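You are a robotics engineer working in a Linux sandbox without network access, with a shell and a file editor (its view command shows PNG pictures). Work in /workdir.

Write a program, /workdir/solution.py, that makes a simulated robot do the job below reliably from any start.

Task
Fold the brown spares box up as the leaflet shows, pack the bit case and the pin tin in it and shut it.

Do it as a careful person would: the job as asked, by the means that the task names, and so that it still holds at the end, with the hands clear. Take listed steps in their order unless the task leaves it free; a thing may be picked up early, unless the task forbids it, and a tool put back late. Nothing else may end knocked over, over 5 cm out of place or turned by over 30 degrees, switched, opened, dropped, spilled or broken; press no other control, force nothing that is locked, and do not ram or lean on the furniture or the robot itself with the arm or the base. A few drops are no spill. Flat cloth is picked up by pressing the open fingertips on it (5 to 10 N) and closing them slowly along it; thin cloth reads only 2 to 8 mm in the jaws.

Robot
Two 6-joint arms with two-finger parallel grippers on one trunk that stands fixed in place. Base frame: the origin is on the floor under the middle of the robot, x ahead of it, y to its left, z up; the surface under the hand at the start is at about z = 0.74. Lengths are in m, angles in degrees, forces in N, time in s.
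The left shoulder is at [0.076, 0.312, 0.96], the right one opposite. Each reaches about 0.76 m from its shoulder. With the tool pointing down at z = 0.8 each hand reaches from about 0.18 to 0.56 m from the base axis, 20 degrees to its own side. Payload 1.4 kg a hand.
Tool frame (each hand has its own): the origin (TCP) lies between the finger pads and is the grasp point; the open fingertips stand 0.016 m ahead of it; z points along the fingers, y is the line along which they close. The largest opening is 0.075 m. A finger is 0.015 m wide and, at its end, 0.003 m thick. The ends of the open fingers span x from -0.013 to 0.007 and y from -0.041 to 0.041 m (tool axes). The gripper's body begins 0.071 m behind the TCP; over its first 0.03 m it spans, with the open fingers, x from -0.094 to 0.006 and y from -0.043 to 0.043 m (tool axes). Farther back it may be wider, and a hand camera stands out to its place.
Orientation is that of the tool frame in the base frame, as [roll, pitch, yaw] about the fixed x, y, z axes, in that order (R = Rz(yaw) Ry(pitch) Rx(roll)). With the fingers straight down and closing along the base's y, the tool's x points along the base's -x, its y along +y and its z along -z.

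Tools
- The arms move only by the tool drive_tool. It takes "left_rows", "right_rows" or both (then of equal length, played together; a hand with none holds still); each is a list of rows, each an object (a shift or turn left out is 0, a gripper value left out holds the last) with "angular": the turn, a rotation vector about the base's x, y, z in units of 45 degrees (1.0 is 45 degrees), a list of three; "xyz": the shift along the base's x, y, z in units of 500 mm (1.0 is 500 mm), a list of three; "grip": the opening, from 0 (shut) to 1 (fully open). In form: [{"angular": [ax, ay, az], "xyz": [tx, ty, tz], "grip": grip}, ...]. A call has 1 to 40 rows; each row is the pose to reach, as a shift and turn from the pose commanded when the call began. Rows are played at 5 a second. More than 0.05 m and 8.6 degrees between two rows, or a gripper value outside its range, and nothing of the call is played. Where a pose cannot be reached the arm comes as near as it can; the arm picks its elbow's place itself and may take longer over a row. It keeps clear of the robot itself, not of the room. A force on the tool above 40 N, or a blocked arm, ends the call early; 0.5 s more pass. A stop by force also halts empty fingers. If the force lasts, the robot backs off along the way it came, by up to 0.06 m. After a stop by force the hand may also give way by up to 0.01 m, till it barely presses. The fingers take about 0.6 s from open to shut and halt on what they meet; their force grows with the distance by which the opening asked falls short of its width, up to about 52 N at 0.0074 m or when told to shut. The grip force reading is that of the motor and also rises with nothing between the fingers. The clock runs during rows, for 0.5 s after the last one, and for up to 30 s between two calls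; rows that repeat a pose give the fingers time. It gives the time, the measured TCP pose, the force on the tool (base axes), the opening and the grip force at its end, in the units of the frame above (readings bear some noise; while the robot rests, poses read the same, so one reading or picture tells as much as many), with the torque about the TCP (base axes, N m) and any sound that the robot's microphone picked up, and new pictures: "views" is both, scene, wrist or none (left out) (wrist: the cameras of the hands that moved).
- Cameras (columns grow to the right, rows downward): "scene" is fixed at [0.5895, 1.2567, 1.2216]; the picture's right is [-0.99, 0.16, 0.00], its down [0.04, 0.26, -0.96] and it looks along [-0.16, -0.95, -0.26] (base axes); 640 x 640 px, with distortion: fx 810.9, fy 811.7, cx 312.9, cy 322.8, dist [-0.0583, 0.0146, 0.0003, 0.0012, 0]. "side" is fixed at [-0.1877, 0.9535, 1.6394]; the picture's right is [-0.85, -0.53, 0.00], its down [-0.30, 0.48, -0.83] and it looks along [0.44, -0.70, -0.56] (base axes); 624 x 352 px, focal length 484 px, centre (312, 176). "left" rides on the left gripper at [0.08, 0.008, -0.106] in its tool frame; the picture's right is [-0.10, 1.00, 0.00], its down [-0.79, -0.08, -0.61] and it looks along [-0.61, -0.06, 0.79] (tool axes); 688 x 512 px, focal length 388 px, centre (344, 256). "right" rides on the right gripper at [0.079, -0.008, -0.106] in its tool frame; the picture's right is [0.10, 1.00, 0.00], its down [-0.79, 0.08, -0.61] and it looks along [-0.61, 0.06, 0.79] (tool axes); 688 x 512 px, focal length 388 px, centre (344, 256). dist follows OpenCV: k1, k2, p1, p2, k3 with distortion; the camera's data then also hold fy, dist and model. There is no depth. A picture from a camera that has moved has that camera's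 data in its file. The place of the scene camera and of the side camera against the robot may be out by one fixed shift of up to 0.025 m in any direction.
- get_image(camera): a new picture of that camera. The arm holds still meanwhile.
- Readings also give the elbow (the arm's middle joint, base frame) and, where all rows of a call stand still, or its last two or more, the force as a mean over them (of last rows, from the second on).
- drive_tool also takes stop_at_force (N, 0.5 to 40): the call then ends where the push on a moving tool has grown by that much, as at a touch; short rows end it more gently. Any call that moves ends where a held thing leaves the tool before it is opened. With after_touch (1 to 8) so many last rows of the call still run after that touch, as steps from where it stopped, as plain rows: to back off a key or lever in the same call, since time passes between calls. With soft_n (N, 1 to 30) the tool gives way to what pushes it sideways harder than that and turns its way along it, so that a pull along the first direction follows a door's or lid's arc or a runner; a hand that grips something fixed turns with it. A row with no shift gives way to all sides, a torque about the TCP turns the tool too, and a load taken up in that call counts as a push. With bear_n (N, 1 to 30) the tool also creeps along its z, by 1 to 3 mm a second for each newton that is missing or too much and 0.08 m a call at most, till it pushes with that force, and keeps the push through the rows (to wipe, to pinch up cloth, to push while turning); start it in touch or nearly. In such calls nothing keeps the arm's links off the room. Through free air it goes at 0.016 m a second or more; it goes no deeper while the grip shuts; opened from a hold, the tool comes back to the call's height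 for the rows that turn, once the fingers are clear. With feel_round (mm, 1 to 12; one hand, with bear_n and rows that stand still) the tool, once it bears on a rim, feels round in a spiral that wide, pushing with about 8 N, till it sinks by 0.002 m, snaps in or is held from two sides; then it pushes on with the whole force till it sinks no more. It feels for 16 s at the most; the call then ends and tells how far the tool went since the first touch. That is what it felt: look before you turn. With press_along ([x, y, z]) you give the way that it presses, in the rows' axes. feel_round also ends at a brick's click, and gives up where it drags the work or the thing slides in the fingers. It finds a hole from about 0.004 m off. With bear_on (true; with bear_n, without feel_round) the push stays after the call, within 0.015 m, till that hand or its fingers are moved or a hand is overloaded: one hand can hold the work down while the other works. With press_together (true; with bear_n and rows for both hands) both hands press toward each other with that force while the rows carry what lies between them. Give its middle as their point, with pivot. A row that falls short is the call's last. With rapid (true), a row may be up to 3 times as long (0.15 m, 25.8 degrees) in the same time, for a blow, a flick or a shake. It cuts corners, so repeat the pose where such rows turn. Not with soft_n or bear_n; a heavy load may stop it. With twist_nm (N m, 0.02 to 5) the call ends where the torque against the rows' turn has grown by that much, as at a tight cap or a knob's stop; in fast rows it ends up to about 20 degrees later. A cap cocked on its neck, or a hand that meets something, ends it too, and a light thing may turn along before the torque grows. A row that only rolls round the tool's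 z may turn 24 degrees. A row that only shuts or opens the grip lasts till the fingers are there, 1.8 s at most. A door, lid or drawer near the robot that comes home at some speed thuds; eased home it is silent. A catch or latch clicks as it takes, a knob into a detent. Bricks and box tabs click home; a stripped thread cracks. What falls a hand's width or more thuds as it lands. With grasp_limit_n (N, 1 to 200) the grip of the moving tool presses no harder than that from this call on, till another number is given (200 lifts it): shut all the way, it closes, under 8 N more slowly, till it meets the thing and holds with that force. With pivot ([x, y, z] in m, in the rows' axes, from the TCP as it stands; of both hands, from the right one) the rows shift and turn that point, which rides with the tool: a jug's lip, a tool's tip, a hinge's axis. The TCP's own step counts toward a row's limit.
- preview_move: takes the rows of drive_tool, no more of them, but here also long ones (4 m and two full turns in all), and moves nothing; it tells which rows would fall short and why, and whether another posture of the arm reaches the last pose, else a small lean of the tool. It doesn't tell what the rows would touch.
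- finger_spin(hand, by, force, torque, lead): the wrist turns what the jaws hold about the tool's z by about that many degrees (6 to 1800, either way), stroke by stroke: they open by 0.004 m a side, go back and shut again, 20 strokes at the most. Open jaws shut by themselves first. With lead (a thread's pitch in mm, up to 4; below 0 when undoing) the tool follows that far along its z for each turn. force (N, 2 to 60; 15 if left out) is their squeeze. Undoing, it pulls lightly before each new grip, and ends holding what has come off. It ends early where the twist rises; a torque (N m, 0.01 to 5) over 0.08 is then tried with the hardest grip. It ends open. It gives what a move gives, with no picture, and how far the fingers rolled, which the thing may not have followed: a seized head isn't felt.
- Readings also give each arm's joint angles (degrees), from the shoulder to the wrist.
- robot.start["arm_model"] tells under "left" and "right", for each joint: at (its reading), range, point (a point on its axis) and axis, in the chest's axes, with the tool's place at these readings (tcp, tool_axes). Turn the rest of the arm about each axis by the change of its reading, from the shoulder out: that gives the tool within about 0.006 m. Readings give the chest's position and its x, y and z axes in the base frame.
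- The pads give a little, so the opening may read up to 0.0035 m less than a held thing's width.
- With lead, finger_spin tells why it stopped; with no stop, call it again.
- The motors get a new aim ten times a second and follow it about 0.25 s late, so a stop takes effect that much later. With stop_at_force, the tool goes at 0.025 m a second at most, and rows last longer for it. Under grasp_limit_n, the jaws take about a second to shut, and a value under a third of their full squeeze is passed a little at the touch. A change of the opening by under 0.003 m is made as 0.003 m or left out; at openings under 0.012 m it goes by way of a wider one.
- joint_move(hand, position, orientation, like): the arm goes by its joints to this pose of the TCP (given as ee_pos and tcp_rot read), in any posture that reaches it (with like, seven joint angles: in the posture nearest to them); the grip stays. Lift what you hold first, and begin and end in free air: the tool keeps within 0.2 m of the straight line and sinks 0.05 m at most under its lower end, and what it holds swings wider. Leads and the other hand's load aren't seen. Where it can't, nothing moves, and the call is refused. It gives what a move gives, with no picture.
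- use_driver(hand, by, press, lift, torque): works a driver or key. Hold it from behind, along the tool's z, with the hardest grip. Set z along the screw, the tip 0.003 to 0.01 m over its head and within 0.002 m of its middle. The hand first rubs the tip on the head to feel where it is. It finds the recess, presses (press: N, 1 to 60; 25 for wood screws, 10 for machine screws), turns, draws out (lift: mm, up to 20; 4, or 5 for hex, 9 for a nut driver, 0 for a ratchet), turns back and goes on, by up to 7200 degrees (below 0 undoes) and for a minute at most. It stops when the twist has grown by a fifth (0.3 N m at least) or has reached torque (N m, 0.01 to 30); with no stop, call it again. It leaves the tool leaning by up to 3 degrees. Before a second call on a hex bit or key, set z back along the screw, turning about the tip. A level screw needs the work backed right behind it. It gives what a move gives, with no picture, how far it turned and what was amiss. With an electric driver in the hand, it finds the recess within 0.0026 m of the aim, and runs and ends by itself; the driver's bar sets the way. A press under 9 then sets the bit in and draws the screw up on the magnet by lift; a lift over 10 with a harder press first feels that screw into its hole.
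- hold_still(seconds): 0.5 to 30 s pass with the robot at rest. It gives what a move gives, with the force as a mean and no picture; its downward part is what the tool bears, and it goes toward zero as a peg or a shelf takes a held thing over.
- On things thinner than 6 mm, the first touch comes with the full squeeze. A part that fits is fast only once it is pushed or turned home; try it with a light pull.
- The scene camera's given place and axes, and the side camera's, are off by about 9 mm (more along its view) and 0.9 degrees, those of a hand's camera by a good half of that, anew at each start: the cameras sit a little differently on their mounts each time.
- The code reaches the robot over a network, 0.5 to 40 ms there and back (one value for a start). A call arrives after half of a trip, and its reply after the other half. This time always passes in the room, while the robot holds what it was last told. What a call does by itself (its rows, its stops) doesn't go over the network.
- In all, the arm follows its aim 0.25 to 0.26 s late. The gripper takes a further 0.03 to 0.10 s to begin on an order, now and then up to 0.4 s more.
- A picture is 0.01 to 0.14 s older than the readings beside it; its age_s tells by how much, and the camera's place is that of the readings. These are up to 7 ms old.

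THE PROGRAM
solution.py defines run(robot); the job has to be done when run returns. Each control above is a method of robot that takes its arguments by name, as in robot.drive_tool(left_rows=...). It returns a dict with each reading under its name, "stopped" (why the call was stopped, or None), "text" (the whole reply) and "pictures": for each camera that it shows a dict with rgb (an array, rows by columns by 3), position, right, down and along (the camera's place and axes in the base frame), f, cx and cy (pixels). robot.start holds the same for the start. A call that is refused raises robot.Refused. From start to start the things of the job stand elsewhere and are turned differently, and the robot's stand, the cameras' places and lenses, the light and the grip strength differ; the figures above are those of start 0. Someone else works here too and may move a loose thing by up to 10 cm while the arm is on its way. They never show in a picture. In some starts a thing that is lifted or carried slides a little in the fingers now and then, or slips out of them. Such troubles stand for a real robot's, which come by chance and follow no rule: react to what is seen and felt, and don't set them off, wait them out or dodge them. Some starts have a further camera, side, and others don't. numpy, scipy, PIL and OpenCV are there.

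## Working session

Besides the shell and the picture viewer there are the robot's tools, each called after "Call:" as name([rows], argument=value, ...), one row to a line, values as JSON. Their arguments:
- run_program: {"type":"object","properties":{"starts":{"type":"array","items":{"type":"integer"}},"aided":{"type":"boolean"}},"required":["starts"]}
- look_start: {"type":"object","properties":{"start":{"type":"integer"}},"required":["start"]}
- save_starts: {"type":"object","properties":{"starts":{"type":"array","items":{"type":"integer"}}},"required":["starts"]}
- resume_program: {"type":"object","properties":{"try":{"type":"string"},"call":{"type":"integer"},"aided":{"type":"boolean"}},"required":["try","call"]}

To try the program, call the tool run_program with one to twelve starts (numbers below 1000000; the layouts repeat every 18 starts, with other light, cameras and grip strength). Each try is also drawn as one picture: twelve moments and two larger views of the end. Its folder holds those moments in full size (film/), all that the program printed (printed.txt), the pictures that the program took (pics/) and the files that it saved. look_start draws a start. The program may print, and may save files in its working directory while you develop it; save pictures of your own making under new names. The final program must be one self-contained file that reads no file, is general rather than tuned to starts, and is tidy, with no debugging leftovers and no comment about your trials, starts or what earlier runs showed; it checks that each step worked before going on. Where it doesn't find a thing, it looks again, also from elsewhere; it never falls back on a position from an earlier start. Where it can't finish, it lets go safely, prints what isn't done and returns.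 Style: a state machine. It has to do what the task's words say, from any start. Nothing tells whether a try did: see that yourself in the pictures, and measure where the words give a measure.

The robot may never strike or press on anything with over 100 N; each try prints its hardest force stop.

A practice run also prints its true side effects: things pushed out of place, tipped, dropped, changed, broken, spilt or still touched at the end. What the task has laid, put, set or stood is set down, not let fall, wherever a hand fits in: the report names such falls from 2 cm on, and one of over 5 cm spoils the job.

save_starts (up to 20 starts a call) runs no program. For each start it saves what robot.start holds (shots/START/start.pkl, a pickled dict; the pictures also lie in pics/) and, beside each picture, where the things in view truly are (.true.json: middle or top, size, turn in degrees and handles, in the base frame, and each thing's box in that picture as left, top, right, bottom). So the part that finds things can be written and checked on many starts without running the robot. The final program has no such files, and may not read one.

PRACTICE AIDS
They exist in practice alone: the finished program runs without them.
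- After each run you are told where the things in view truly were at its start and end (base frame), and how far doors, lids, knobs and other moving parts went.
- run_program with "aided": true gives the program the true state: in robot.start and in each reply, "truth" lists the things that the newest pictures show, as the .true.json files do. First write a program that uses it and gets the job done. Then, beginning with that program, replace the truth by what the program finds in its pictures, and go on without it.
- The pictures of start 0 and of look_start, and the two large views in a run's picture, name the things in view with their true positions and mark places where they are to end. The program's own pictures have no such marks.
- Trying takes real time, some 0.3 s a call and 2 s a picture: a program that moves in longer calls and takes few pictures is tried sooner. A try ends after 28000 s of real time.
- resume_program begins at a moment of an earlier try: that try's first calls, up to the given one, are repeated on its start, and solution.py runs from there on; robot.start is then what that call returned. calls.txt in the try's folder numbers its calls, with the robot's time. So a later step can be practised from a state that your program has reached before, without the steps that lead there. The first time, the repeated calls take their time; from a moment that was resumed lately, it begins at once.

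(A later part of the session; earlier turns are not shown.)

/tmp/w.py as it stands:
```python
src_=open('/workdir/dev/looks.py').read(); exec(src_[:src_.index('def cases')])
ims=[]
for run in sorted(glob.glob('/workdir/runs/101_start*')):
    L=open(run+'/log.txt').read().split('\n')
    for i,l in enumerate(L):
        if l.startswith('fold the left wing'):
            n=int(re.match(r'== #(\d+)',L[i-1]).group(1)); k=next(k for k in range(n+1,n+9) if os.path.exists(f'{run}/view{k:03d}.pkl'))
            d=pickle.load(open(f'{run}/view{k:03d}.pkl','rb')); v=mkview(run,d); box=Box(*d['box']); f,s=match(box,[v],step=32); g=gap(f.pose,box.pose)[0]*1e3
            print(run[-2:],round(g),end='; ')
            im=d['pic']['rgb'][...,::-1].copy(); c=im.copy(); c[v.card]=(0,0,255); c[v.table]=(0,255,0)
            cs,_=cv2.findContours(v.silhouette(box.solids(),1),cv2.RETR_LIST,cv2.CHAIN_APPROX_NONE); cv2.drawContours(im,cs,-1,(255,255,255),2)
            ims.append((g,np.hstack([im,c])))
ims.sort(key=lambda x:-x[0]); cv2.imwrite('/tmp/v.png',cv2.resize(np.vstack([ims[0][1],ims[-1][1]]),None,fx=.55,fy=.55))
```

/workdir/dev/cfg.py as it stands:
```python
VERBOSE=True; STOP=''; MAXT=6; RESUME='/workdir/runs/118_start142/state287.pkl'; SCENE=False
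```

```bash
cd /workdir; ls src dev; wc -l src/*.py; awk 'length>120' src/*.py; cat dev/go.sh; cat dev/mk.sh
```

```text
dev:
6_fold_forks.py
6_fold_twist.py
__pycache__
a.py
b.sh
cal2.py
cal3.py
cal4.py
cal5.py
calfit.py
cfg.py
collect.py
d.py
dry.py
dry2.py
e.py
easels.pkl
flat.py
go.sh
it.py
kin.py
lg.sh
lib0.py
looks.py
marg.py
mk.sh
mont.py
moved.py
o.py
off.py
ov.py
p1_math.py
p2_arm.py
p3_box.py
plans.py
prev.py
q.py
single.py
split.py
st.py
steps.py
sw.py
t1.py
t2.py
top.py
tr.sh
w.py
x.py
x_rig.py
z.py

src:
1_math.py
2_arm.py
3_box.py
4_see.py
5_base.py
6_fold.py
7_pack.py
8_job.py
  141 src/1_math.py
  273 src/2_arm.py
  120 src/3_box.py
  222 src/4_see.py
  283 src/5_base.py
  522 src/6_fold.py
  190 src/7_pack.py
  127 src/8_job.py
 1878 total
# usage: go.sh STOP MAXT [run state-call]
cd /workdir; R=None; [ -n "$3" ] && R="'$(ls -d /workdir/runs/$3*|tail -1)/state$4.pkl'"
echo "VERBOSE=${V:-True}; STOP='$1'; MAXT=$2; RESUME=$R; SCENE=${SCENE:-False}" > dev/cfg.py; sh dev/mk.sh dev/w.py dev/cfg.py dev/t2.py $X
cd /workdir; cat src/[1-9]_*.py "$@" > solution.py
```

```bash
cd /workdir; cat src/6_fold.py
```

```text
# ---------------------------------------------------------------- folding

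TRAY_PLACE = on_table(0.384, 0.087)       # where the box stands while its sides and front are folded up, ...
ROLL_PLACE = on_table(0.395, 0.083)       # ... while the front is rolled over, ...
LID_PLACE = on_table(0.34, 0.105, 7)      # ... and from then on
DRAG_SPOTS = ((0, 113), (48, 76), (-48, 76), (-83, 74), (-130, 68), (83, 74), (120, 70), (200, 70))


def swing(angle):
    """The back's and the lid's angles when the lid has been pushed this far round in all."""
    back = np.interp(angle, (73, 132, 145, 155, 165, 180), (40, 75, 82, 86, 88, 89))
    return {"back": back, "lid": angle - back}


class Folder(Bench):
    """The moves that fold the box. Creases spring back, so each is bent too far and held there."""

    lifted = frozenset()      # the sides that have been tipped up far enough for a finger to get under them
    unsquared = frozenset()   # the sides whose wings have been bent in, but are still to be squeezed square

    def at(self, spot, rot, opening=0.0, push=(0, 0, 0), at=(0, 0, 0)):
        return touch(self.box.pose, spot, rot, opening, push, at)

    def reached(self, side):
        """Where the hand's working point has got to, in the box frame (mm)."""
        return apply(inv(self.box.pose) @ self.rig[side].tool, self.rig[side].way.point) / MM

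    def tipping(self, point, axis, degrees):
        """The motion that turns the box about a line of its own frame."""
        return self.box.pose @ about(np.array(point) * MM, axis, degrees) @ inv(self.box.pose)

    def on_base(self, side, v):
        e = SIDES[side]
        return self.at((0, v, CARD), hand(-e * 25, 22, -e * 65))

    def beside(self, side, v, z, lean=36, push=(0, 0, 0)):
        e = SIDES[side]
        return self.at((0, e * v, z), turn(X, -e * lean) @ hand(0, 0.45 * lean), push=push)

    def hold_down(self, side, way, newtons):
        self.travel({side: way.up(77)})
        self.play({side: [way.up(12)]}, 0.2)
        self.play({side: [way, way.pressing(newtons)]}, 0.06)

    def let_go(self, side, opening=35):
        way = self.risen(side)
        self.play({side: [way, way.opened(opening)]}, grasp_limit_n=FULL_GRIP)
        self.lift(side)

    def grip(self, side, thickness, newtons=FULL_GRIP, hold=0.6):
        """Shut the jaws on card."""
        self.play({side: [self.rig[side].way.opened(0)]}, hold=hold, grasp_limit_n=newtons)
        if not thickness - 2.6 < self.rig[side].opening < thickness + 5:
            raise Trouble(f"the {side} hand has missed the card")

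    def shift(self, side, way, goal):
        """Slide the box to the goal with the hand that grips it. Gives the hand's new waypoint."""
        way = way.moved(goal @ inv(self.box.pose))
        self.play({side: [way.pressing(1)]}, 0.06, 15, 0.4)
        self.box = self.box.at(goal)
        return way

    def drag(self, goal):
        """Slide the flat blank to the goal under two fingers. To turn it, they stand near its panels' corners."""
        avoid, poses = self.obstacles(), [blend(self.box.pose, goal, s) for s in np.linspace(0, 1.04, 5)]
        spots = [np.array([apply(where, np.array((u, e * v, CARD)) * MM) for where in poses])
                 for side, e in SIDES.items() for u, v in DRAG_SPOTS if v < SIDE_FOLD or self.box[side + " side"] < 5]

        def track(side, path):
            for lean in (15, 5, 25, 35, 45):
                rot = turn(X, -SIDES[side] * 5) @ hand(0, lean, self.rig[side].facing(path.mean(0)) / 2)
                ways = [touch(pose(p=spot), (0, 0, 0), rot) for spot in path]
                if (self.fits(side, [ways[0].up(60), *ways, ways[-1].up(60)])
                        and self.fits(side, [ways[0].up(60), ways[0].up(14)], avoid)):
                    return ways

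        pairs = [(left, right) for left, right in permutations(spots, 2) if (left - right)[:, 1].min() > 0.125]
        for pair in sorted(pairs, key=lambda pair: np.linalg.norm((pair[0] - pair[1])[2] - Y * 0.225)):
            tracks = {side: track(side, path) for side, path in zip(SIDES, pair)}
            if all(tracks.values()):
                self.approach({side: ways[0].up(60) for side, ways in tracks.items()})
                self.haul(tracks, 11)
                self.lift(*SIDES, by=45)
                self.box = self.box.at(goal)
                return
        raise Trouble("the blank is out of reach")

    def lift_side(self, side):
        """Pinch a flat side's edge against a finger that stands on the base, and tip it up."""
        e, width = SIDES[side], 135 - SIDE_FOLD

        def pinch(tilt, span, opening, v=66):
            rot = turn(X, e * tilt) @ hand(0, 0.6 * max(0, tilt - 10) - 1)
            return self.at((0, e * v, CARD), rot, opening, (0, 0, -22), (3, -e * span / 2, 0))

        first = pinch(-4, WIDE, WIDE, 64)
        self.approach({side: first.pressing(0).up(67), OTHER[side]: self.beside(OTHER[side], 170, 130, 15)})
        self.play({side: [first.pressing(0).up(12)]}, 0.15)
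        self.play({side: [first.pressing(0).up(1), first]}, 0.05)
        closing = [pinch(-4, max(68, opening), opening) for opening in (72, 69, 66, 63, 57)]
        self.play({side: closing + [pinch(tilt, 68, 50) for tilt in np.arange(-4, -0.9, 0.5)]}, 0.05, hold=0,
                  grasp_limit_n=15)
        inside, path = self.rig[side].opening - width, []
        for angle in range(4, 60, 4):
            edge = inside + width * cos(angle), width * sin(angle) - CARD / 2
            if bearing(edge) < 24:
                tilt = bearing(edge)
                path.append(pinch(tilt, np.hypot(*edge), 50))
        self.play({side: path}, 0.08, 25, 0.6)
        if self.rig[side].squeeze > 3:
            self.lifted |= {side}
        wide = pinch(tilt, WIDE, WIDE)
        self.play({side: [wide, wide.pressing(0), wide.pressing(0).up(7), pinch(0, WIDE, WIDE).pressing(0).up(57)]},
                  grasp_limit_n=FULL_GRIP)

    def fold_side(self, side):
        e, other = SIDES[side], OTHER[side]

        def arc(angle, newtons=0.0, radius=30.0):
            c, s = cos(angle), sin(angle)
            return self.beside(side, SIDE_FOLD + radius * c + 3 * s, CARD / 2 + radius * s - 3 * c,
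                               push=(0, -e * newtons * s, newtons * c))

        hold = self.on_base(other, e * 5)
        self.approach({side: self.beside(side, 130, 70, 15), other: hold.up(77)})
        self.play({side: [self.beside(side, 151, 25, 28)], other: [hold.up(17)]}, 0.2)
        self.play({side: [self.beside(side, 145, 12), self.beside(side, 138, 2.5)],
                   other: [hold, hold.pressing(18)]}, 0.06)
        path = [arc(a, min(5, a / 8), max(30, 40 - a / 5)) for a in (*range(20, 136, 8), 138)]
        self.lifted -= {side}
        self.play({side: [self.beside(side, 131, 3), arc(12, 1, 38), *path[:4]]}, 0.05, hold=0)
        if e * self.reached(side)[1] > 127:
            raise Trouble(f"the finger has not got under the {side} side")
        self.play({side: path[4:]}, 0.05, hold=4)
        self.play({side: [arc(a) for a in range(135, 55, -15)] + [self.beside(side, 120, 60)]})
        self.lift(side, other)

    def on_ear(self, side, end, angle, radius):
        """The spot low on an ear's outside where a fingertip pushes it, and the push's direction."""
        name, k = f"{side} {end} ear", 1 if end == "back" else -1
        return self.box.on(name, (k * (EAR_FOLD + radius), SIDES[side] * 107, -6), {name: angle, side + " side": 82})

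    def fold_back_ear(self, side):
        """Push the ear round with the inner finger, and squeeze it against the side."""
        e = SIDES[side]

        def jaws(spot, angle, opening, push=(0, 0, 0)):
            rot = turn(X, -e * np.interp(angle, (0, 45, 85), (17, 26, 0))) @ hand(0, np.interp(angle, (0, 45), (14, 5)))
            return self.at(spot, rot, opening, push, (0, -e * opening / 2, 0))

        def ear(angle, newtons=0.0):
            spot, normal = self.on_ear(side, "back", angle, np.interp(angle, (15, 45, 75, 105), (36, 31, 31, 36)))
            return jaws(spot, angle, np.interp(angle, (40, 74), (0, 117 - e * spot[1])), normal * newtons)

        self.play({side: [ear(-25).up(60), ear(-25)]}, 0.15)
        self.play({side: [ear(a, 1.7 * (a > 0)) for a in range(-25, 76, 10)]}, 0.06, hold=0)
        self.play({side: [ear(a, 2) for a in range(85, 126, 10)]}, 0.06, hold=0)
        self.play({side: [jaws((37, e * 76, 18), 125, 16)]}, 0.02, hold=3)
        self.play({side: [ear(a) for a in range(120, 74, -15)] + [ear(75).up(60)]})

    def fold_front_ear(self, side):
        e = SIDES[side]

        def ear(angle, newtons=0.0):
            lean, toward, radius = (np.interp(angle, (0, 45, 90, 135), values) for values in
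                                    ((38, 31, 20, 12), (100, 66, 32, 35), (42, 41, 39, 36)))
            spot, normal = self.on_ear(side, "front", angle, radius)
            return self.at(spot, hand(-e * (110 + max(0, angle) / 9), lean, -e * toward), push=normal * newtons)

        self.play({side: [self.at((-60, e * 150, 110), hand(-e * 70, 20, -e * 90)), ear(-25).up(60), ear(-25)]}, 0.15)
        self.play({side: [ear(a, 2.6 * (a > 0)) for a in (*range(-25, 136, 12), 138)]}, 0.07, hold=3)
        self.play({side: [ear(a) for a in range(135, 44, -15)] + [ear(45).up(60)]}, 0.12)

    def fold_ears(self, side, ends):
        """Fold the side's ears at these ends in, and push the side upright again."""
        e, other = SIDES[side], OTHER[side]
        hold = self.on_base(other, -e * 50)
        self.approach({side: self.beside(side, 150, 110, 15), other: hold.up(77)})
        self.hold_down(other, hold, 20)
        for end in ends:
            (self.fold_front_ear if end == "front" else self.fold_back_ear)(side)
        outside = [self.beside(side, 130, 90, 25), self.beside(side, 125, 30, 25)]
        self.play({side: outside + [self.beside(side, 92, 30, 25, (0, -2 * e, 0))]}, 0.12, hold=1.6)
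        self.play({side: outside[::-1]}, 0.12)
        self.lift(other)

    def on_side(self, side, u, angle, lean):
        """The open jaws astride a standing side."""
        e = SIDES[side]
        spot, _ = self.box.on(side + " side", (u, e * 107, CARD / 2), {side + " side": angle})
        return self.at(spot, turn(X, -e * (90 - angle)) @ hand(0, lean), 30)

    def scoop(self, spot, angle, lean, push):
        """The left hand's lower finger under the left edge of a panel that has swung so far up
        (> 0: toward the robot), at this spot of the box frame."""
        rot = turn(Y, -angle / 3.5)
        tip = spot + rot @ (10 * sin(0.7 * angle), 0, -8)
        return self.at(np.maximum(tip, (-np.inf, -np.inf, 5.5)), rot @ turn(X, -60) @ hand(0, lean), WIDE, push,
                       (0, WIDE / 2, 0))

    def raise_front(self):
        """Tilt the box by its right side, slip a finger under the front and swing that up."""
        def arc(angle, share=1.0, v=76):
            radius, lean = 54 + 0.2 * max(0, angle - 30), np.interp(angle, (50, 90), (-14, -9))
            force = share * spring(angle) / (radius * MM)
            return self.scoop((-FOLD - radius * cos(angle), v, CARD / 2 + radius * sin(angle)), -angle, lean,
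                              (force * sin(angle), -share * angle / 30, force * cos(angle)))

        wall, outside = self.on_side("right", 0, self.box["right side"], 5), arc(0, 0, 114)
        self.approach({"right": wall.up(60), "left": outside.up(70)})
        self.play({"right": [wall], "left": [outside.up(10)]}, 0.15)
        self.grip("right", CARD)
        wall, pivot = wall.opened(0), self.box.on("right side", (0, -107, CARD / 2))[0]
        tilt = self.tipping((253, 0, 0), Y, 5) @ self.tipping(pivot, X, 18)
        self.play({"right": [wall.moved(tilt)], "left": [outside.up(6)]}, 0.05, 15)
        self.play({"left": [arc(0, 0).up(6)]}, 0.06)
        self.play({"right": [wall.up(5)]}, 0.04, 15)
        self.let_go("right", 30)
        self.hold_down("right", self.at((-12, -25, CARD), hand(45, 34, 80)), 24)
        self.play({"left": [arc(a) for a in (*range(24, 61, 9), 65, 71, 77, 83, 90)]}, 0.06, hold=4)
        self.play({"left": [arc(a, 0) for a in range(81, 53, -9)] + [arc(54, 0, 140), self.beside("left", 170, 110)]})
        self.lift("right")

    def roll_front(self):
        """Push the front upright, roll it over the ears, squeeze it flat and let its tabs into their slots."""
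        def jaws(spot, lean, opening, finger, push):
            return self.at(spot, turn(Y, -lean) @ hand(-90, 22), opening, push, (3, finger * opening / 2, 0))

        def curl(front, roll, lean, push, opening=0.0, away=0.0):
            spot, _ = self.box.on("inner", (INNER_FOLD - 24, 36, -away - 3 * cos(roll)),
                                  {"front": front, "top": roll / 2, "inner": roll / 2})
            return jaws(spot, lean, opening, 1, push)

        def cup(front, lean=36, opening=72, away=0.0):
            """The jaws round a front that is rolled already, but not latched."""
            spot, normal = self.box.on("front", (-FOLD - 37, 36, -away), {"front": front})
            way = jaws(spot, lean, opening, -1, normal * max(0, front - 52) / 10)
            return replace(way, point=way.point * (1, -1, 1))

        def squeeze(z, opening, lean, push):
            return jaws((-64, 36, z), lean, opening, -1, push)

        wall = self.take("right", self.on_side("right", 15, self.box["right side"], 3), CARD, FULL_GRIP, ROLL_PLACE)
        self.play({"right": [way.pressing(12) for way in (wall, self.on_side("right", 15, 88, 3).opened(0))]}, 0.05, 20)
        self.look({"right side": 88, "front": self.box["front"]}, ["left"])

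        front = self.box["front"]
        angles = np.linspace(front, 88, 6)
        if self.box["top"] + self.box["inner"] < 50:
            first = curl(front - 4, 0, 19, (0, 0, 0), away=12)
            moves = ([curl(a, 0, 24, (2.4 * (a - front) / (88 - front), 0, 0)) for a in angles],
                     [curl(88, a, 24, (3.8, 0, 0), 2.5 * a) for a in (5, 10, 15, 20)],
                     [curl(88, a, 23, (4.9 - a / 36, 0, (30 - a) / 8), 50) for a in range(30, 91, 10)])
        else:
            first = cup(front, away=10)
            moves = ([cup(a) for a in angles], [cup(88, 36, 40), cup(88, 20, 42)])
        self.travel({"left": first.moved(pose(p=(-0.026, 0, 0.06)))})
        self.play({"left": [first.moved(pose(p=(-0.017, 0, 0.022))), first]}, 0.12)
        for path in moves:
            self.play({"left": path}, 0.05, hold=0.4)
        if self.reached("left")[0] < -42:
            raise Trouble("the front has not rolled over")
        self.play({"left": [squeeze(28, 40, 15, (2, 0, -8)), squeeze(24, 36, 8, (1, 0, -6)),
                            squeeze(20, 33, 3, (0, 0, -4))]}, 0.04)
        self.play({"left": [squeeze(17, 26, 0, (0, 0, -3)), squeeze(15, 22, 0, (0, 0, -2)),
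                            squeeze(13, 10, 0, (0, 0, -2)).opened(0)]}, 0.01, hold=1)
        self.let_go("right", 30)
        self.seat_tabs()

    def seat_tabs(self):
        """Slacken the grip on the rolled front under the right hand's push, until its tabs slip home and click."""
        squeezing = self.rig["left"].way.pressing(5)
        top = self.at((self.reached("left")[0] + 9, -52, 47), hand(15, 30, 85))
        self.play({"right": [top.up(43), top.up(8)]})
        self.play({"right": [top.up(1), top.pressing(18)]}, 0.05, hold=0.6)
        for opening, newtons in ((0, 24), (0, 15), (0, 10), (0, 6), (14, FULL_GRIP), (0, FULL_GRIP)) * 3:
            self.play({"left": [squeezing.opened(opening)]}, hold=1, grasp_limit_n=newtons)
            if self.latched:
                break
        way = self.risen("left")
        self.play({"left": [way, way.opened(30 if self.latched else 60)]}, grasp_limit_n=FULL_GRIP)
        self.lift(*SIDES, by=60)

    def take(self, side, way, thickness, newtons, goal):
        """Come down on a wall, grip it and slide the box to the goal. Gives the hand's waypoint."""
        self.approach({side: way.up(65)})
        self.play({side: [way]}, 0.12)
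        self.grip(side, thickness, newtons)
        return self.shift(side, way.opened(0), goal)

    def grab_front(self, lean=35):
        return self.take("right", self.at((-58.3, -50, 24), hand(90, lean), 35), 3 * CARD, 16, LID_PLACE)

    def slide(self, goal):
        """Take the box to the goal by a standing side, which spares the front's tabs."""
        motion, avoid = goal @ inv(self.box.pose), self.obstacles()
        for u, lean, side in product((-10, 20, -30), (5, 17, -7, 30), self.standing_sides()):
            way = self.on_side(side, u, self.box[side + " side"], lean).up(7)
            ways = [way.up(65), way, way.moved(motion), way.moved(motion).up(65)]
            if self.fits(side, ways) and self.fits(side, [way.up(65), way.up(35)], avoid):
                self.park(OTHER[side])
                self.take(side, way, CARD, FULL_GRIP, goal)
                return self.let_go(side, 30)
        raise Trouble("the box is out of reach")

    def standing_sides(self):
        return [side for side in SIDES if self.box[side + " side"] > 55]

    def raise_back(self):
        """Tilt the box by its front, slip a finger under the lid and swing lid and back up."""
        def arc(angle, share=1.0, v=108):
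            lid = min(angle / 4, 15) + max(0, angle - 105)
            force = share * (spring(angle - lid) / 0.105 if angle <= 105 else spring(lid) / 0.062)
            spot, _ = self.box.on("lid", (FOLD + 105, v, CARD / 2), {"back": angle - lid, "lid": lid})
            return self.scoop(spot, angle, 10, (-force * sin(angle), -share * angle / 60, force * cos(angle)))

        front, outside = self.grab_front(), arc(0, 0, 143)
        self.travel({"left": outside.up(70)})
        self.play({"left": [outside.up(10)], "right": [front.moved(self.tipping((-63, 0, 0), Y, -9))]}, 0.15, 30)
        self.play({"left": [outside.up(5), arc(0, 0).up(5)]}, 0.06)
        self.play({"left": [arc(15)], "right": [front.pressing(12)]}, 0.04, 15)
        self.play({"left": [arc(a) for a in (*range(20, 61, 10), *range(70, 116, 9))]}, 0.08, hold=3)
        self.play({"left": [arc(a, 0) for a in range(105, 55, -10)] + [arc(55, 0, 160), self.beside("left", 180, 140)]})
        self.let_go("right")

    def astride(self, side, panel, spot, slant, angles=None, push=(0, 0, 0)):
        """The shut jaws on both faces of a panel, come from its far edge at a slant from the hand's side."""
        e, motion = SIDES[side], self.box.local(panel, angles)
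        rot = motion[:3, :3] @ turn(Z, e * slant) @ ((0, 0, -1), (e, 0, 0), (0, -e, 0))
        return self.at(apply(motion, np.array(spot) * (1, e, 1) * MM) / MM, rot, 0, push)

    def on_wing(self, side, angles=None, push=(0, 0, 0)):
        return self.astride(side, side + " wing", (LID_FOLD + 75, WING_FOLD + 21, CARD / 2), 38, angles, push)

    def leftward(self, way, mm):
        return way.moved(pose(p=self.box.pose[:3, 1] * mm * MM))

    def crease_lid(self):
        """Tilt the box until the left wing is in reach, and bend the lid against the back by it."""
        back, lid = self.box["back"], self.box["lid"]

        def bent(angle, share=1.0):
            force = share * spring(angle, 2 * WING_FOLD) / (WALL * MM)
            return self.on_wing("left", {"lid": angle}, (force * sin(back), 0, -force * cos(back)))

        front, tilt = self.grab_front(), pose(p=X * 0.012) @ self.tipping((-63, 0, 0), Y, -25)
        self.play({"right": [front.moved(tilt).pressing(3)]}, 0.15)
        rot = self.on_wing("left", {"lid": lid + 8}).pose[:3, :3]
        wing = Way(tilt @ pose(rot, self.on_wing("left").pose[:3, 3]), 50)
        self.travel({"left": self.leftward(wing, 40)})
        self.play({"left": [wing]}, 0.08)
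        self.grip("left", CARD)
        self.play({"left": [bent(30)], "right": [replace(front, push=self.box.pose[:3, :3] @ (-2, 0, -12))]}, 0.08, 25)
        self.play({"left": [bent(45), bent(64)]}, 0.08, 25, 3)
        self.play({"left": [bent(52, 0.6), bent(40, 0.2), bent(32, 0)]}, 0.08, 25)
        way = self.risen("left").opened(30)
        self.play({"left": [way, way.back(50)]})
        self.let_go("right")

    def twist_wing(self, side):
        def wing(angle):
            return self.on_wing(side, {side + " wing": angle})

        first = self.on_wing(side).opened(50)
        self.travel({side: first.back(40)})
        self.play({side: [first]}, 0.08)
        self.grip(side, CARD)
        self.unsquared |= {side}
        self.play({side: [wing(a) for a in np.linspace(self.box[side + " wing"], 134, 13)]}, hold=3)
        self.play({side: [wing(a) for a in np.linspace(134, 80, 6)] + [wing(80).opened(25)]
                   + [wing(a).opened(35).back(50) for a in (80, 60, 40, 20)]})

    def squeeze_wing(self, side, out, slant):
        """Push a standing wing inward with a fingertip, so far out on the lid, and squeeze it flat
        against the lid. The other hand, which holds the lid, takes up the push."""
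        def jaws(v, before, behind, push=(0, 0), out=out):
            push = self.box.local("lid")[:3, :3] @ (0, -SIDES[side] * push[0], push[1])
            return self.astride(side, "lid", (LID_FOLD + out, v, (before - behind) / 2), slant, None,
                                push).opened(before + behind)

        inward = [jaws(97, 26, 13), jaws(90, 28, 14, (1.2, 0)), jaws(82, 26, 11, (2.5, -0.5)),
                  jaws(72, 22, 5, (3.5, -0.5)), jaws(64, 17, 2, (4, 0)), jaws(58, 12, 0, (4, 0))]
        hold = self.rig[OTHER[side]].way
        against = [replace(hold, push=-way.push, point=apply(inv(hold.pose) @ way.pose, way.point)) for way in inward]
        self.rig.reset(side)
        self.play({side: [jaws(118, 25, 13)]})
        self.play({side: inward, OTHER[side]: against}, 0.03)
        self.grip(side, 2 * CARD, 12, hold=1.4)
        self.unsquared -= {side}
        leave = [jaws(60, 25, 0), jaws(62, 42, 0), jaws(62, 50, 7), jaws(112, 50, 7, out=2 * out - 12)]
        self.play({side: leave, OTHER[side]: [hold]}, 0.08, grasp_limit_n=FULL_GRIP)

    def square_wing(self, side):
        """Squeeze a wing once more while the other hand holds the lid by the folded flap."""
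        other = OTHER[side]
        hold = self.astride(other, "flap", (FLAP_FOLD + 16, 45, CARD / 2), 50).opened(50)
        self.approach({side: self.beside(side, 170, 150, 25), other: hold.back(44)})
        self.play({other: [hold]}, 0.08)
        self.grip(other, CARD)
        self.squeeze_wing(side, 56, 56)
        self.unclamp(other)

    def on_lid(self, side):
        """The waypoints from which, and on which, this hand clamps the lid clear of the wing."""
        hold = self.astride(side, "lid", (FLAP_FOLD - 10, 47 if self.box[side + " wing"] > 30 else 58, CARD / 2), 63)
        return [hold.opened(50).back(44), hold.opened(50)]

    def clamp(self, side):
        self.play({side: self.on_lid(side)[1:]}, 0.08)
        self.grip(side, CARD)

    def unclamp(self, side):
        way = self.rig[side].way.opened(30)
        self.play({side: [way, way.back(44)]})

    def hand_over(self, taker):
        self.travel({taker: self.on_lid(taker)[0]})
        self.clamp(taker)
        self.unclamp(OTHER[taker])

    def rock(self, side, degrees):
        """Tilt the box about the foot of its front by the clamped lid."""
        way, motions = self.rig[side].way, [self.tipping((-63, 0, 0), Y, s * degrees) for s in (0.5, 1)]
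        self.play({side: [way.moved(motion) for motion in motions]}, 0.08, 25)
        self.box = self.box.at(motions[-1] @ self.box.pose)

    def fold_wing(self, side):
        """Tilt the box into reach by its lid, with the other hand if that has room, and have that hand hold it.
        A twist sets the wing nearly square, and a squeeze so square that it will pass inside the side."""
        other, tilt = OTHER[side], self.box["back"] + self.box["lid"] - 100
        lifter = max(other, side, key=lambda arm: min(0.015, self.leeway(self.on_lid(arm)[0].hull())))
        self.approach({OTHER[lifter]: self.beside(OTHER[lifter], 130, 190, 15), lifter: self.on_lid(lifter)[0]})
        self.clamp(lifter)
        self.rock(lifter, tilt)
        if lifter == side:
            self.hand_over(other)
        if side not in self.unsquared:
            self.twist_wing(side)
        self.squeeze_wing(side, 76, 60)
        self.box = self.box.bent({side + " wing": 89})
        if lifter == side:
            self.hand_over(side)
        self.rock(lifter, -tilt)
        self.unclamp(lifter)

    def fold_flap(self):
        """Tilt the box until the flap is in reach, and twist that in, giving with the lid."""
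        back, lid = self.box["back"], self.box["lid"]

        def flap(angle):
            give = np.clip(143 - back - lid - 0.8 * angle, 51 - back - lid, 0) / 2
            return self.astride("left", "flap", (FLAP_FOLD + 14, 40, CARD / 2), 28,
                                {"back": back + give, "lid": lid + give, "flap": angle})

        front, tilt = self.grab_front(lean=45), self.tipping((-63, 0, 0), Y, -12)
        self.play({"right": [front.moved(tilt).pressing(3)]})
        first = flap(self.box["flap"]).moved(tilt).opened(50)
        self.travel({"left": self.leftward(first, 65)})
        self.play({"left": [first]}, 0.08)
        self.grip("left", CARD)
        angles = np.linspace(self.box["flap"] + 18, 112, 11)
        self.play({"left": [flap(a) for a in angles], "right": [front.pressing(10)]}, hold=4)
        last = flap(62).opened(30)
        self.play({"left": [flap(a) for a in np.linspace(112, 62, 6)] + [last, last.back(50)]})
        self.lift("left", by=50)
        self.let_go("right")

    def ridge(self, angle, flap, share=0.0, away=0.0, wide=None, newtons=0.0):
        """The right hand's jaws across the ridge between lid and flap, bending the flap that far in;
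        or, with `wide` (opening, lean), only the finger on the lid."""
        angles = {**swing(angle), "flap": flap}
        lid, lid_normal = self.box.on("lid", (FLAP_FOLD - 22, -5, -away - (0 if wide else 3)), angles)
        tip, flap_normal = self.box.on("flap", (FLAP_FOLD + 21, -5, -away), angles)
        lever = (tip - self.box.on("lid", (LID_FOLD, 0, 0), angles)[0]) * MM
        fu, fz = share * np.linalg.solve([flap_normal[::2], (-lever[2], lever[0])],
                                         (0.195 * max(0, flap - 60), spring(angles["lid"], 2 * WING_FOLD)))
        opening, lean = wide or (np.linalg.norm(lid - tip), bearing((lid - tip)[::2]))
        return self.at(lid, turn(Y, -lean) @ hand(90, 30), opening, (fu, 0, fz) + newtons * lid_normal,
                       (3, -opening / 2, 0))

    def backstop(self, away=0.0, newtons=0.0):
        return self.at((68 + away, -5, 33), hand(-75, 32, -125), push=(-newtons, 0, 0))

    def shut(self):
        """Hold the box down by a corner and swing the lid over; then back it from behind,
        bend the flap in behind the front and press it home."""
        def swinging(angle, away=0.0):
            wide = 72, np.interp(angle, (75, 130), (12, 0))
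            return self.ridge(angle, 62, away=away, wide=wide, newtons=0.02 * (angle - rest))

        def check(angle, u):
            """The finger on the lid must have got this far, or a wing has come down on a side."""
            if self.reached("right")[0] > u:
                self.unsquared = frozenset(SIDES)
                self.play({"right": [swinging(a) for a in np.linspace(angle, rest, 9)] + [first, first.back(70)]}, 0.06)
                raise Trouble("the lid has stuck")

        rest = self.box["back"] + self.box["lid"]
        first = swinging(rest, 16 + 45 * cos(rest))
        corner = self.at((-55.5, 78, 47), hand(-80, 48, -86), 4, at=(6, 0, 0))
        self.approach({"left": corner.up(60), "right": first.back(70)})
        self.play({"left": [corner.up(8)], "right": [first]})
        self.play({"left": [corner.up(1), corner.pressing(15)]}, 0.05)
        self.play({"right": [swinging(angle) for angle in np.linspace(rest, 138, 9)]}, 0.06, hold=0.4)
        check(138, 5)
        self.play({"left": [corner, corner.up(5).back(50)], "right": [swinging(138), swinging(142)]})
        self.play({"left": [self.beside("left", 150, 120)], "right": [swinging(149)]}, 0.12, hold=0.4)
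        check(149, -7)
        self.play({"left": [self.backstop(14).up(70), self.backstop(14)]}, 0.12)
        self.play({"left": [self.backstop()], "right": [self.ridge(149, 62, newtons=1)]}, 0.04)
        tuck = ([self.ridge(149, flap, 0.45) for flap in (70, 80, 88, 95, 100, 104)]
                + [self.ridge(angle, 104, 0.45) for angle in (152, 157, 160, 163, 165, 167)])
        self.play({"right": tuck, "left": [self.backstop(0, max(0, way.push @ self.box.pose[:3, 0] - 1))
                                           for way in tuck]}, 0.03, 15)
        home = [self.ridge(167, 104, wide=wide, newtons=2) for wide in ((35, 15), (42, -6))]
        home += [self.ridge(angle, 90, wide=(42, -6), newtons=n) for angle, n in ((174, 3), (178, 3.5))]
        self.play({"right": home, "left": [self.backstop(0, 1)]}, 0.03, 15, 2)
        self.play({"left": [self.backstop(8)]})
        self.lift(*SIDES)
        self.play({side: [self.leftward(self.risen(side), 60 * e)] for side, e in SIDES.items()}, 0.15)
```

```bash
cd /workdir; cat src/8_job.py; cat dev/q.py; cat dev/st.py
```

```text
# ---------------------------------------------------------------- the state machine

# the part of the table that the hands need for folding
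WORK_ROOM = np.array([(0.2, 0.31), (0.5, 0.36), (0.56, 0.28), (0.48, -0.06), (0.39, -0.105), (0.26, -0.075)])


@dataclass
class State:
    """A step of the job: whether it is done, how to do it, and the angles it is to leave."""
    name: str
    done: bool
    action: Callable
    angles: dict = field(default_factory=dict)
    tries: int = 4


def stages(where, goal):
    """The poses by way of which the box goes to the goal: a long turn is made there, in parts."""
    turned = wrap(yaw_of(goal) - yaw_of(where))
    if abs(turned) < 50:
        return [goal]
    parts = int(abs(turned) / 55) + 1
    return [on_table(*goal[:2, 3], yaw_of(where) + turned * i / parts)
            for i in range(int(gap(where, goal)[0] < 0.025), parts + 1)]


class Job(Folder, Packer):
    failed = False   # whether the last state ran into trouble

    def swept(self, poses):
        """The table map's cells that the box needs to pass through these poses."""
        return distance_to(footprint([solid for a, b in zip(poses, poses[1:]) for s in np.linspace(0, 1, 12)
                                      for solid in self.box.at(blend(a, b, s)).solids()])) < 0.012

    def placing(self, folding):
        """The states that bring the box to its place and keep the items out of its and the hands' way."""
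        goal = LID_PLACE if self.latched else TRAY_PLACE
        distance, angle = gap(self.box.pose, goal)
        slack = 0.4 if self.failed else 2 if not folding else 1.2 if self.box["left side"] > 9 else 0.7
        placed = distance < 0.014 * slack and angle < 4 * slack
        poses = [self.box.pose] + ([self.box.pose] if placed else stages(self.box.pose, goal))
        room = footprint([WORK_ROOM] if folding else [])
        for name in ITEMS:
            yield State(f"move the {name} out of the way",
                        self.packed(name) or not self.in_the_way(name, self.swept(poses[:2]) | room & placed),
                        partial(self.move, name, partial(self.plan_parking, name, self.swept(poses) | room)), tries=8)
        yield State("put the box in place", placed,
                    partial(self.slide if self.standing_sides() else self.drag, poses[1]), tries=14)

    def states(self):
        """All states in the leaflet's order."""
        yield State("find the blank", self.calibrated, self.calibrate, tries=3)
        if not self.calibrated:
            return
        box = self.box
        shut, folding = box["back"] + box["lid"] > 170, box["flap"] < 45
        if not shut:
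            for name in ITEMS:
                yield State(f"find the {name}", name in self.items, partial(self.find, name), tries=8)
            yield from self.placing(folding)
        if not self.latched:
            for side in SIDES:
                name = side + " side"
                yield State(f"lift the {name}", box[name] > (9 if side in self.lifted else 30),
                            partial(self.lift_side, side), {name: 16}, 8)
                upright = box[name] > (55 if box[side + " back ear"] > 30 else 67)
                yield State(f"fold the {name} up", upright, partial(self.fold_side, side), {name: 77})
            for side in SIDES:
                ends = [end for end in ("back", "front") if box[f"{side} {end} ear"] < 65]
                yield State(f"fold the {side} ears in", not ends and box[side + " side"] > 69,
                            partial(self.fold_ears, side, ends),
                            {side + " side": 78, side + " front ear": 88, side + " back ear": 88})
            yield State("fold the front up", box["front"] > 30, self.raise_front, {"front": 45})
        yield State("roll the front over until its tabs click", self.latched, self.roll_front,
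                    {**ROLLED, "left side": 88, "right side": 88})
        yield State("fold the back up", box["back"] > 32, self.raise_back, {"back": 44, "lid": 1})
        yield State("crease the lid", box["lid"] > 20, self.crease_lid, {"lid": 31})
        for side in SIDES:
            name = side + " wing"
            yield State(f"fold the {name} in", box[name] > 70 and side not in self.unsquared,
                        partial(self.fold_wing if box["flap"] < 20 else self.square_wing, side), {name: 89})
        yield State("fold the flap in", not folding, self.fold_flap, {"flap": 61})
        for name in ITEMS:
            yield State(f"pack the {name}", shut or self.packed(name),
                        partial(self.move, name, partial(self.plan_packing, name)), tries=8)
        yield State("shut the lid", shut, self.shut, {**swing(180), "flap": 87})

    def back_off(self, side):
        """Stop pushing, let go and draw the hand away."""
        self.rig.relax(side)
        arm = self.rig[side]
        way = arm.way.opened(min(WIDE, arm.opening + 16))
        self.play({side: [way]}, hold=0.6, grasp_limit_n=FULL_GRIP)
        for path in ([way.back(35), way.back(35).up(40)], [way.back(35)], [way.up(50)],
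                     [self.homeward(side, way, 30).up(35)]):
            if way.pose[2, 3] < TABLE + 0.22 and self.fits(side, path, leeway=0):
                return self.play({side: path}, 0.08)

    def attempt(self, action, *arguments):
        """Run an action. Gives whether it went through; if not, the hands are left free."""
        try:
            action(*arguments)
            return True
        except Trouble as trouble:
            print("  trouble:", trouble)
        for side in SIDES:
            with suppress(Trouble):
                self.back_off(side)
        return False

    def run(self):
        tries = Counter()
        while state := next((state for state in self.states() if not state.done), None):
            tries[state.name] += 1
            if tries[state.name] > state.tries:
                break
            print(state.name)
            self.failed = not self.attempt(state.action)
            if self.calibrated and not any(self.attempt(self.look, state.angles) for _ in range(2)):
                break
        self.attempt(self.park, *SIDES)
        undone = [state.name for state in self.states() if not state.done]
        print("Not done: " + "; ".join(undone) if undone else "The box is folded, packed and shut.")


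def run(robot):
    Job(robot).run()

def run(robot):
    spy=Spy(robot); spy.start=pickle.load(open('/workdir/shots/1/start.pkl','rb'))
    job=Job(spy); spy_on(job,spy); load(job,spy,RESUME)
    def where(side):
        F=job.box.frames()['lid']; o=[]
        for n in ('B lid','B right lid wing','B left lid wing'):
            o.append(apply(inv(F)@spy.off,spy.truth[n]['centre'])*1000)
        A=job.rig[side]
        tips=[apply(inv(F)@A.tool,TIP+np.array([0,e*A.opening/2*MM,0]))*1000 for e in (1,-1)]
        H=job.rig[OTHER[side]]
        print('     lid,rw,lw',*o,'tips',*tips,'holder',apply(inv(F)@H.tool,TIP)*1000)
    def squeeze_wing(side):
        self=job
        come, inward, leave = self.squeezing(side, 76, 60)
        hold = self.rig[OTHER[side]].way
        against = [replace(hold, push=-way.push, point=apply(inv(hold.pose) @ way.pose, way.point)) for way in inward]
        self.rig.reset(side)
        self.play({side: come}); self.rig.view(side); where(side)
        for a,b in zip(inward,against):
            self.play({side: [a], OTHER[side]: [b]}, 0.04, hold=0); self.rig.view(side); where(side)
        self.play({side:[inward[-1].opened(0)]},hold=2,grasp_limit_n=12); self.rig.view(side); where(side)
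        self.twisted -= {side}
        self.play({side: leave, OTHER[side]: [hold]}, 0.08,grasp_limit_n=FULL_GRIP); self.rig.view(side); where(side)
    job.squeeze_wing=squeeze_wing
    job.attempt(job.fold_wing,'right')
# a Job in a saved state, without a robot
import sys,glob,pickle,time
exec(''.join(open(f).read() for f in sorted(glob.glob('/workdir/src/[1-9]_*.py'))))
np.set_printoptions(linewidth=200,suppress=True,precision=3)
class R: pass
def job_at(f):
    r=R(); r.start=pickle.load(open('/workdir/shots/1/start.pkl','rb')); J=Job(r)
    S=pickle.load(open(f,'rb')); J.__dict__.update(S['d']); J.rig.clicks=S['clicks']; J.box=Box(**S['box'])
    for h,a in S['arms'].items(): J.rig[h].__dict__.update(a); J.rig[h].way=Way(**a['way'])
    return J
def room_picture(J,f='/tmp/v.png'):
    im=np.zeros(MAP_SHAPE+(3,),np.uint8); im[J.room>0]=(90,160,90); im[footprint(J.box.solids())]=(60,120,180)
    for n,w in J.items.items(): im[footprint([item_solid(n,w)])]=(255,80,0) if n[0]=='b' else (0,220,255)
    cv2.imwrite(f,cv2.resize(im[::-1,::-1],None,fx=2,fy=2,interpolation=cv2.INTER_NEAREST))
```

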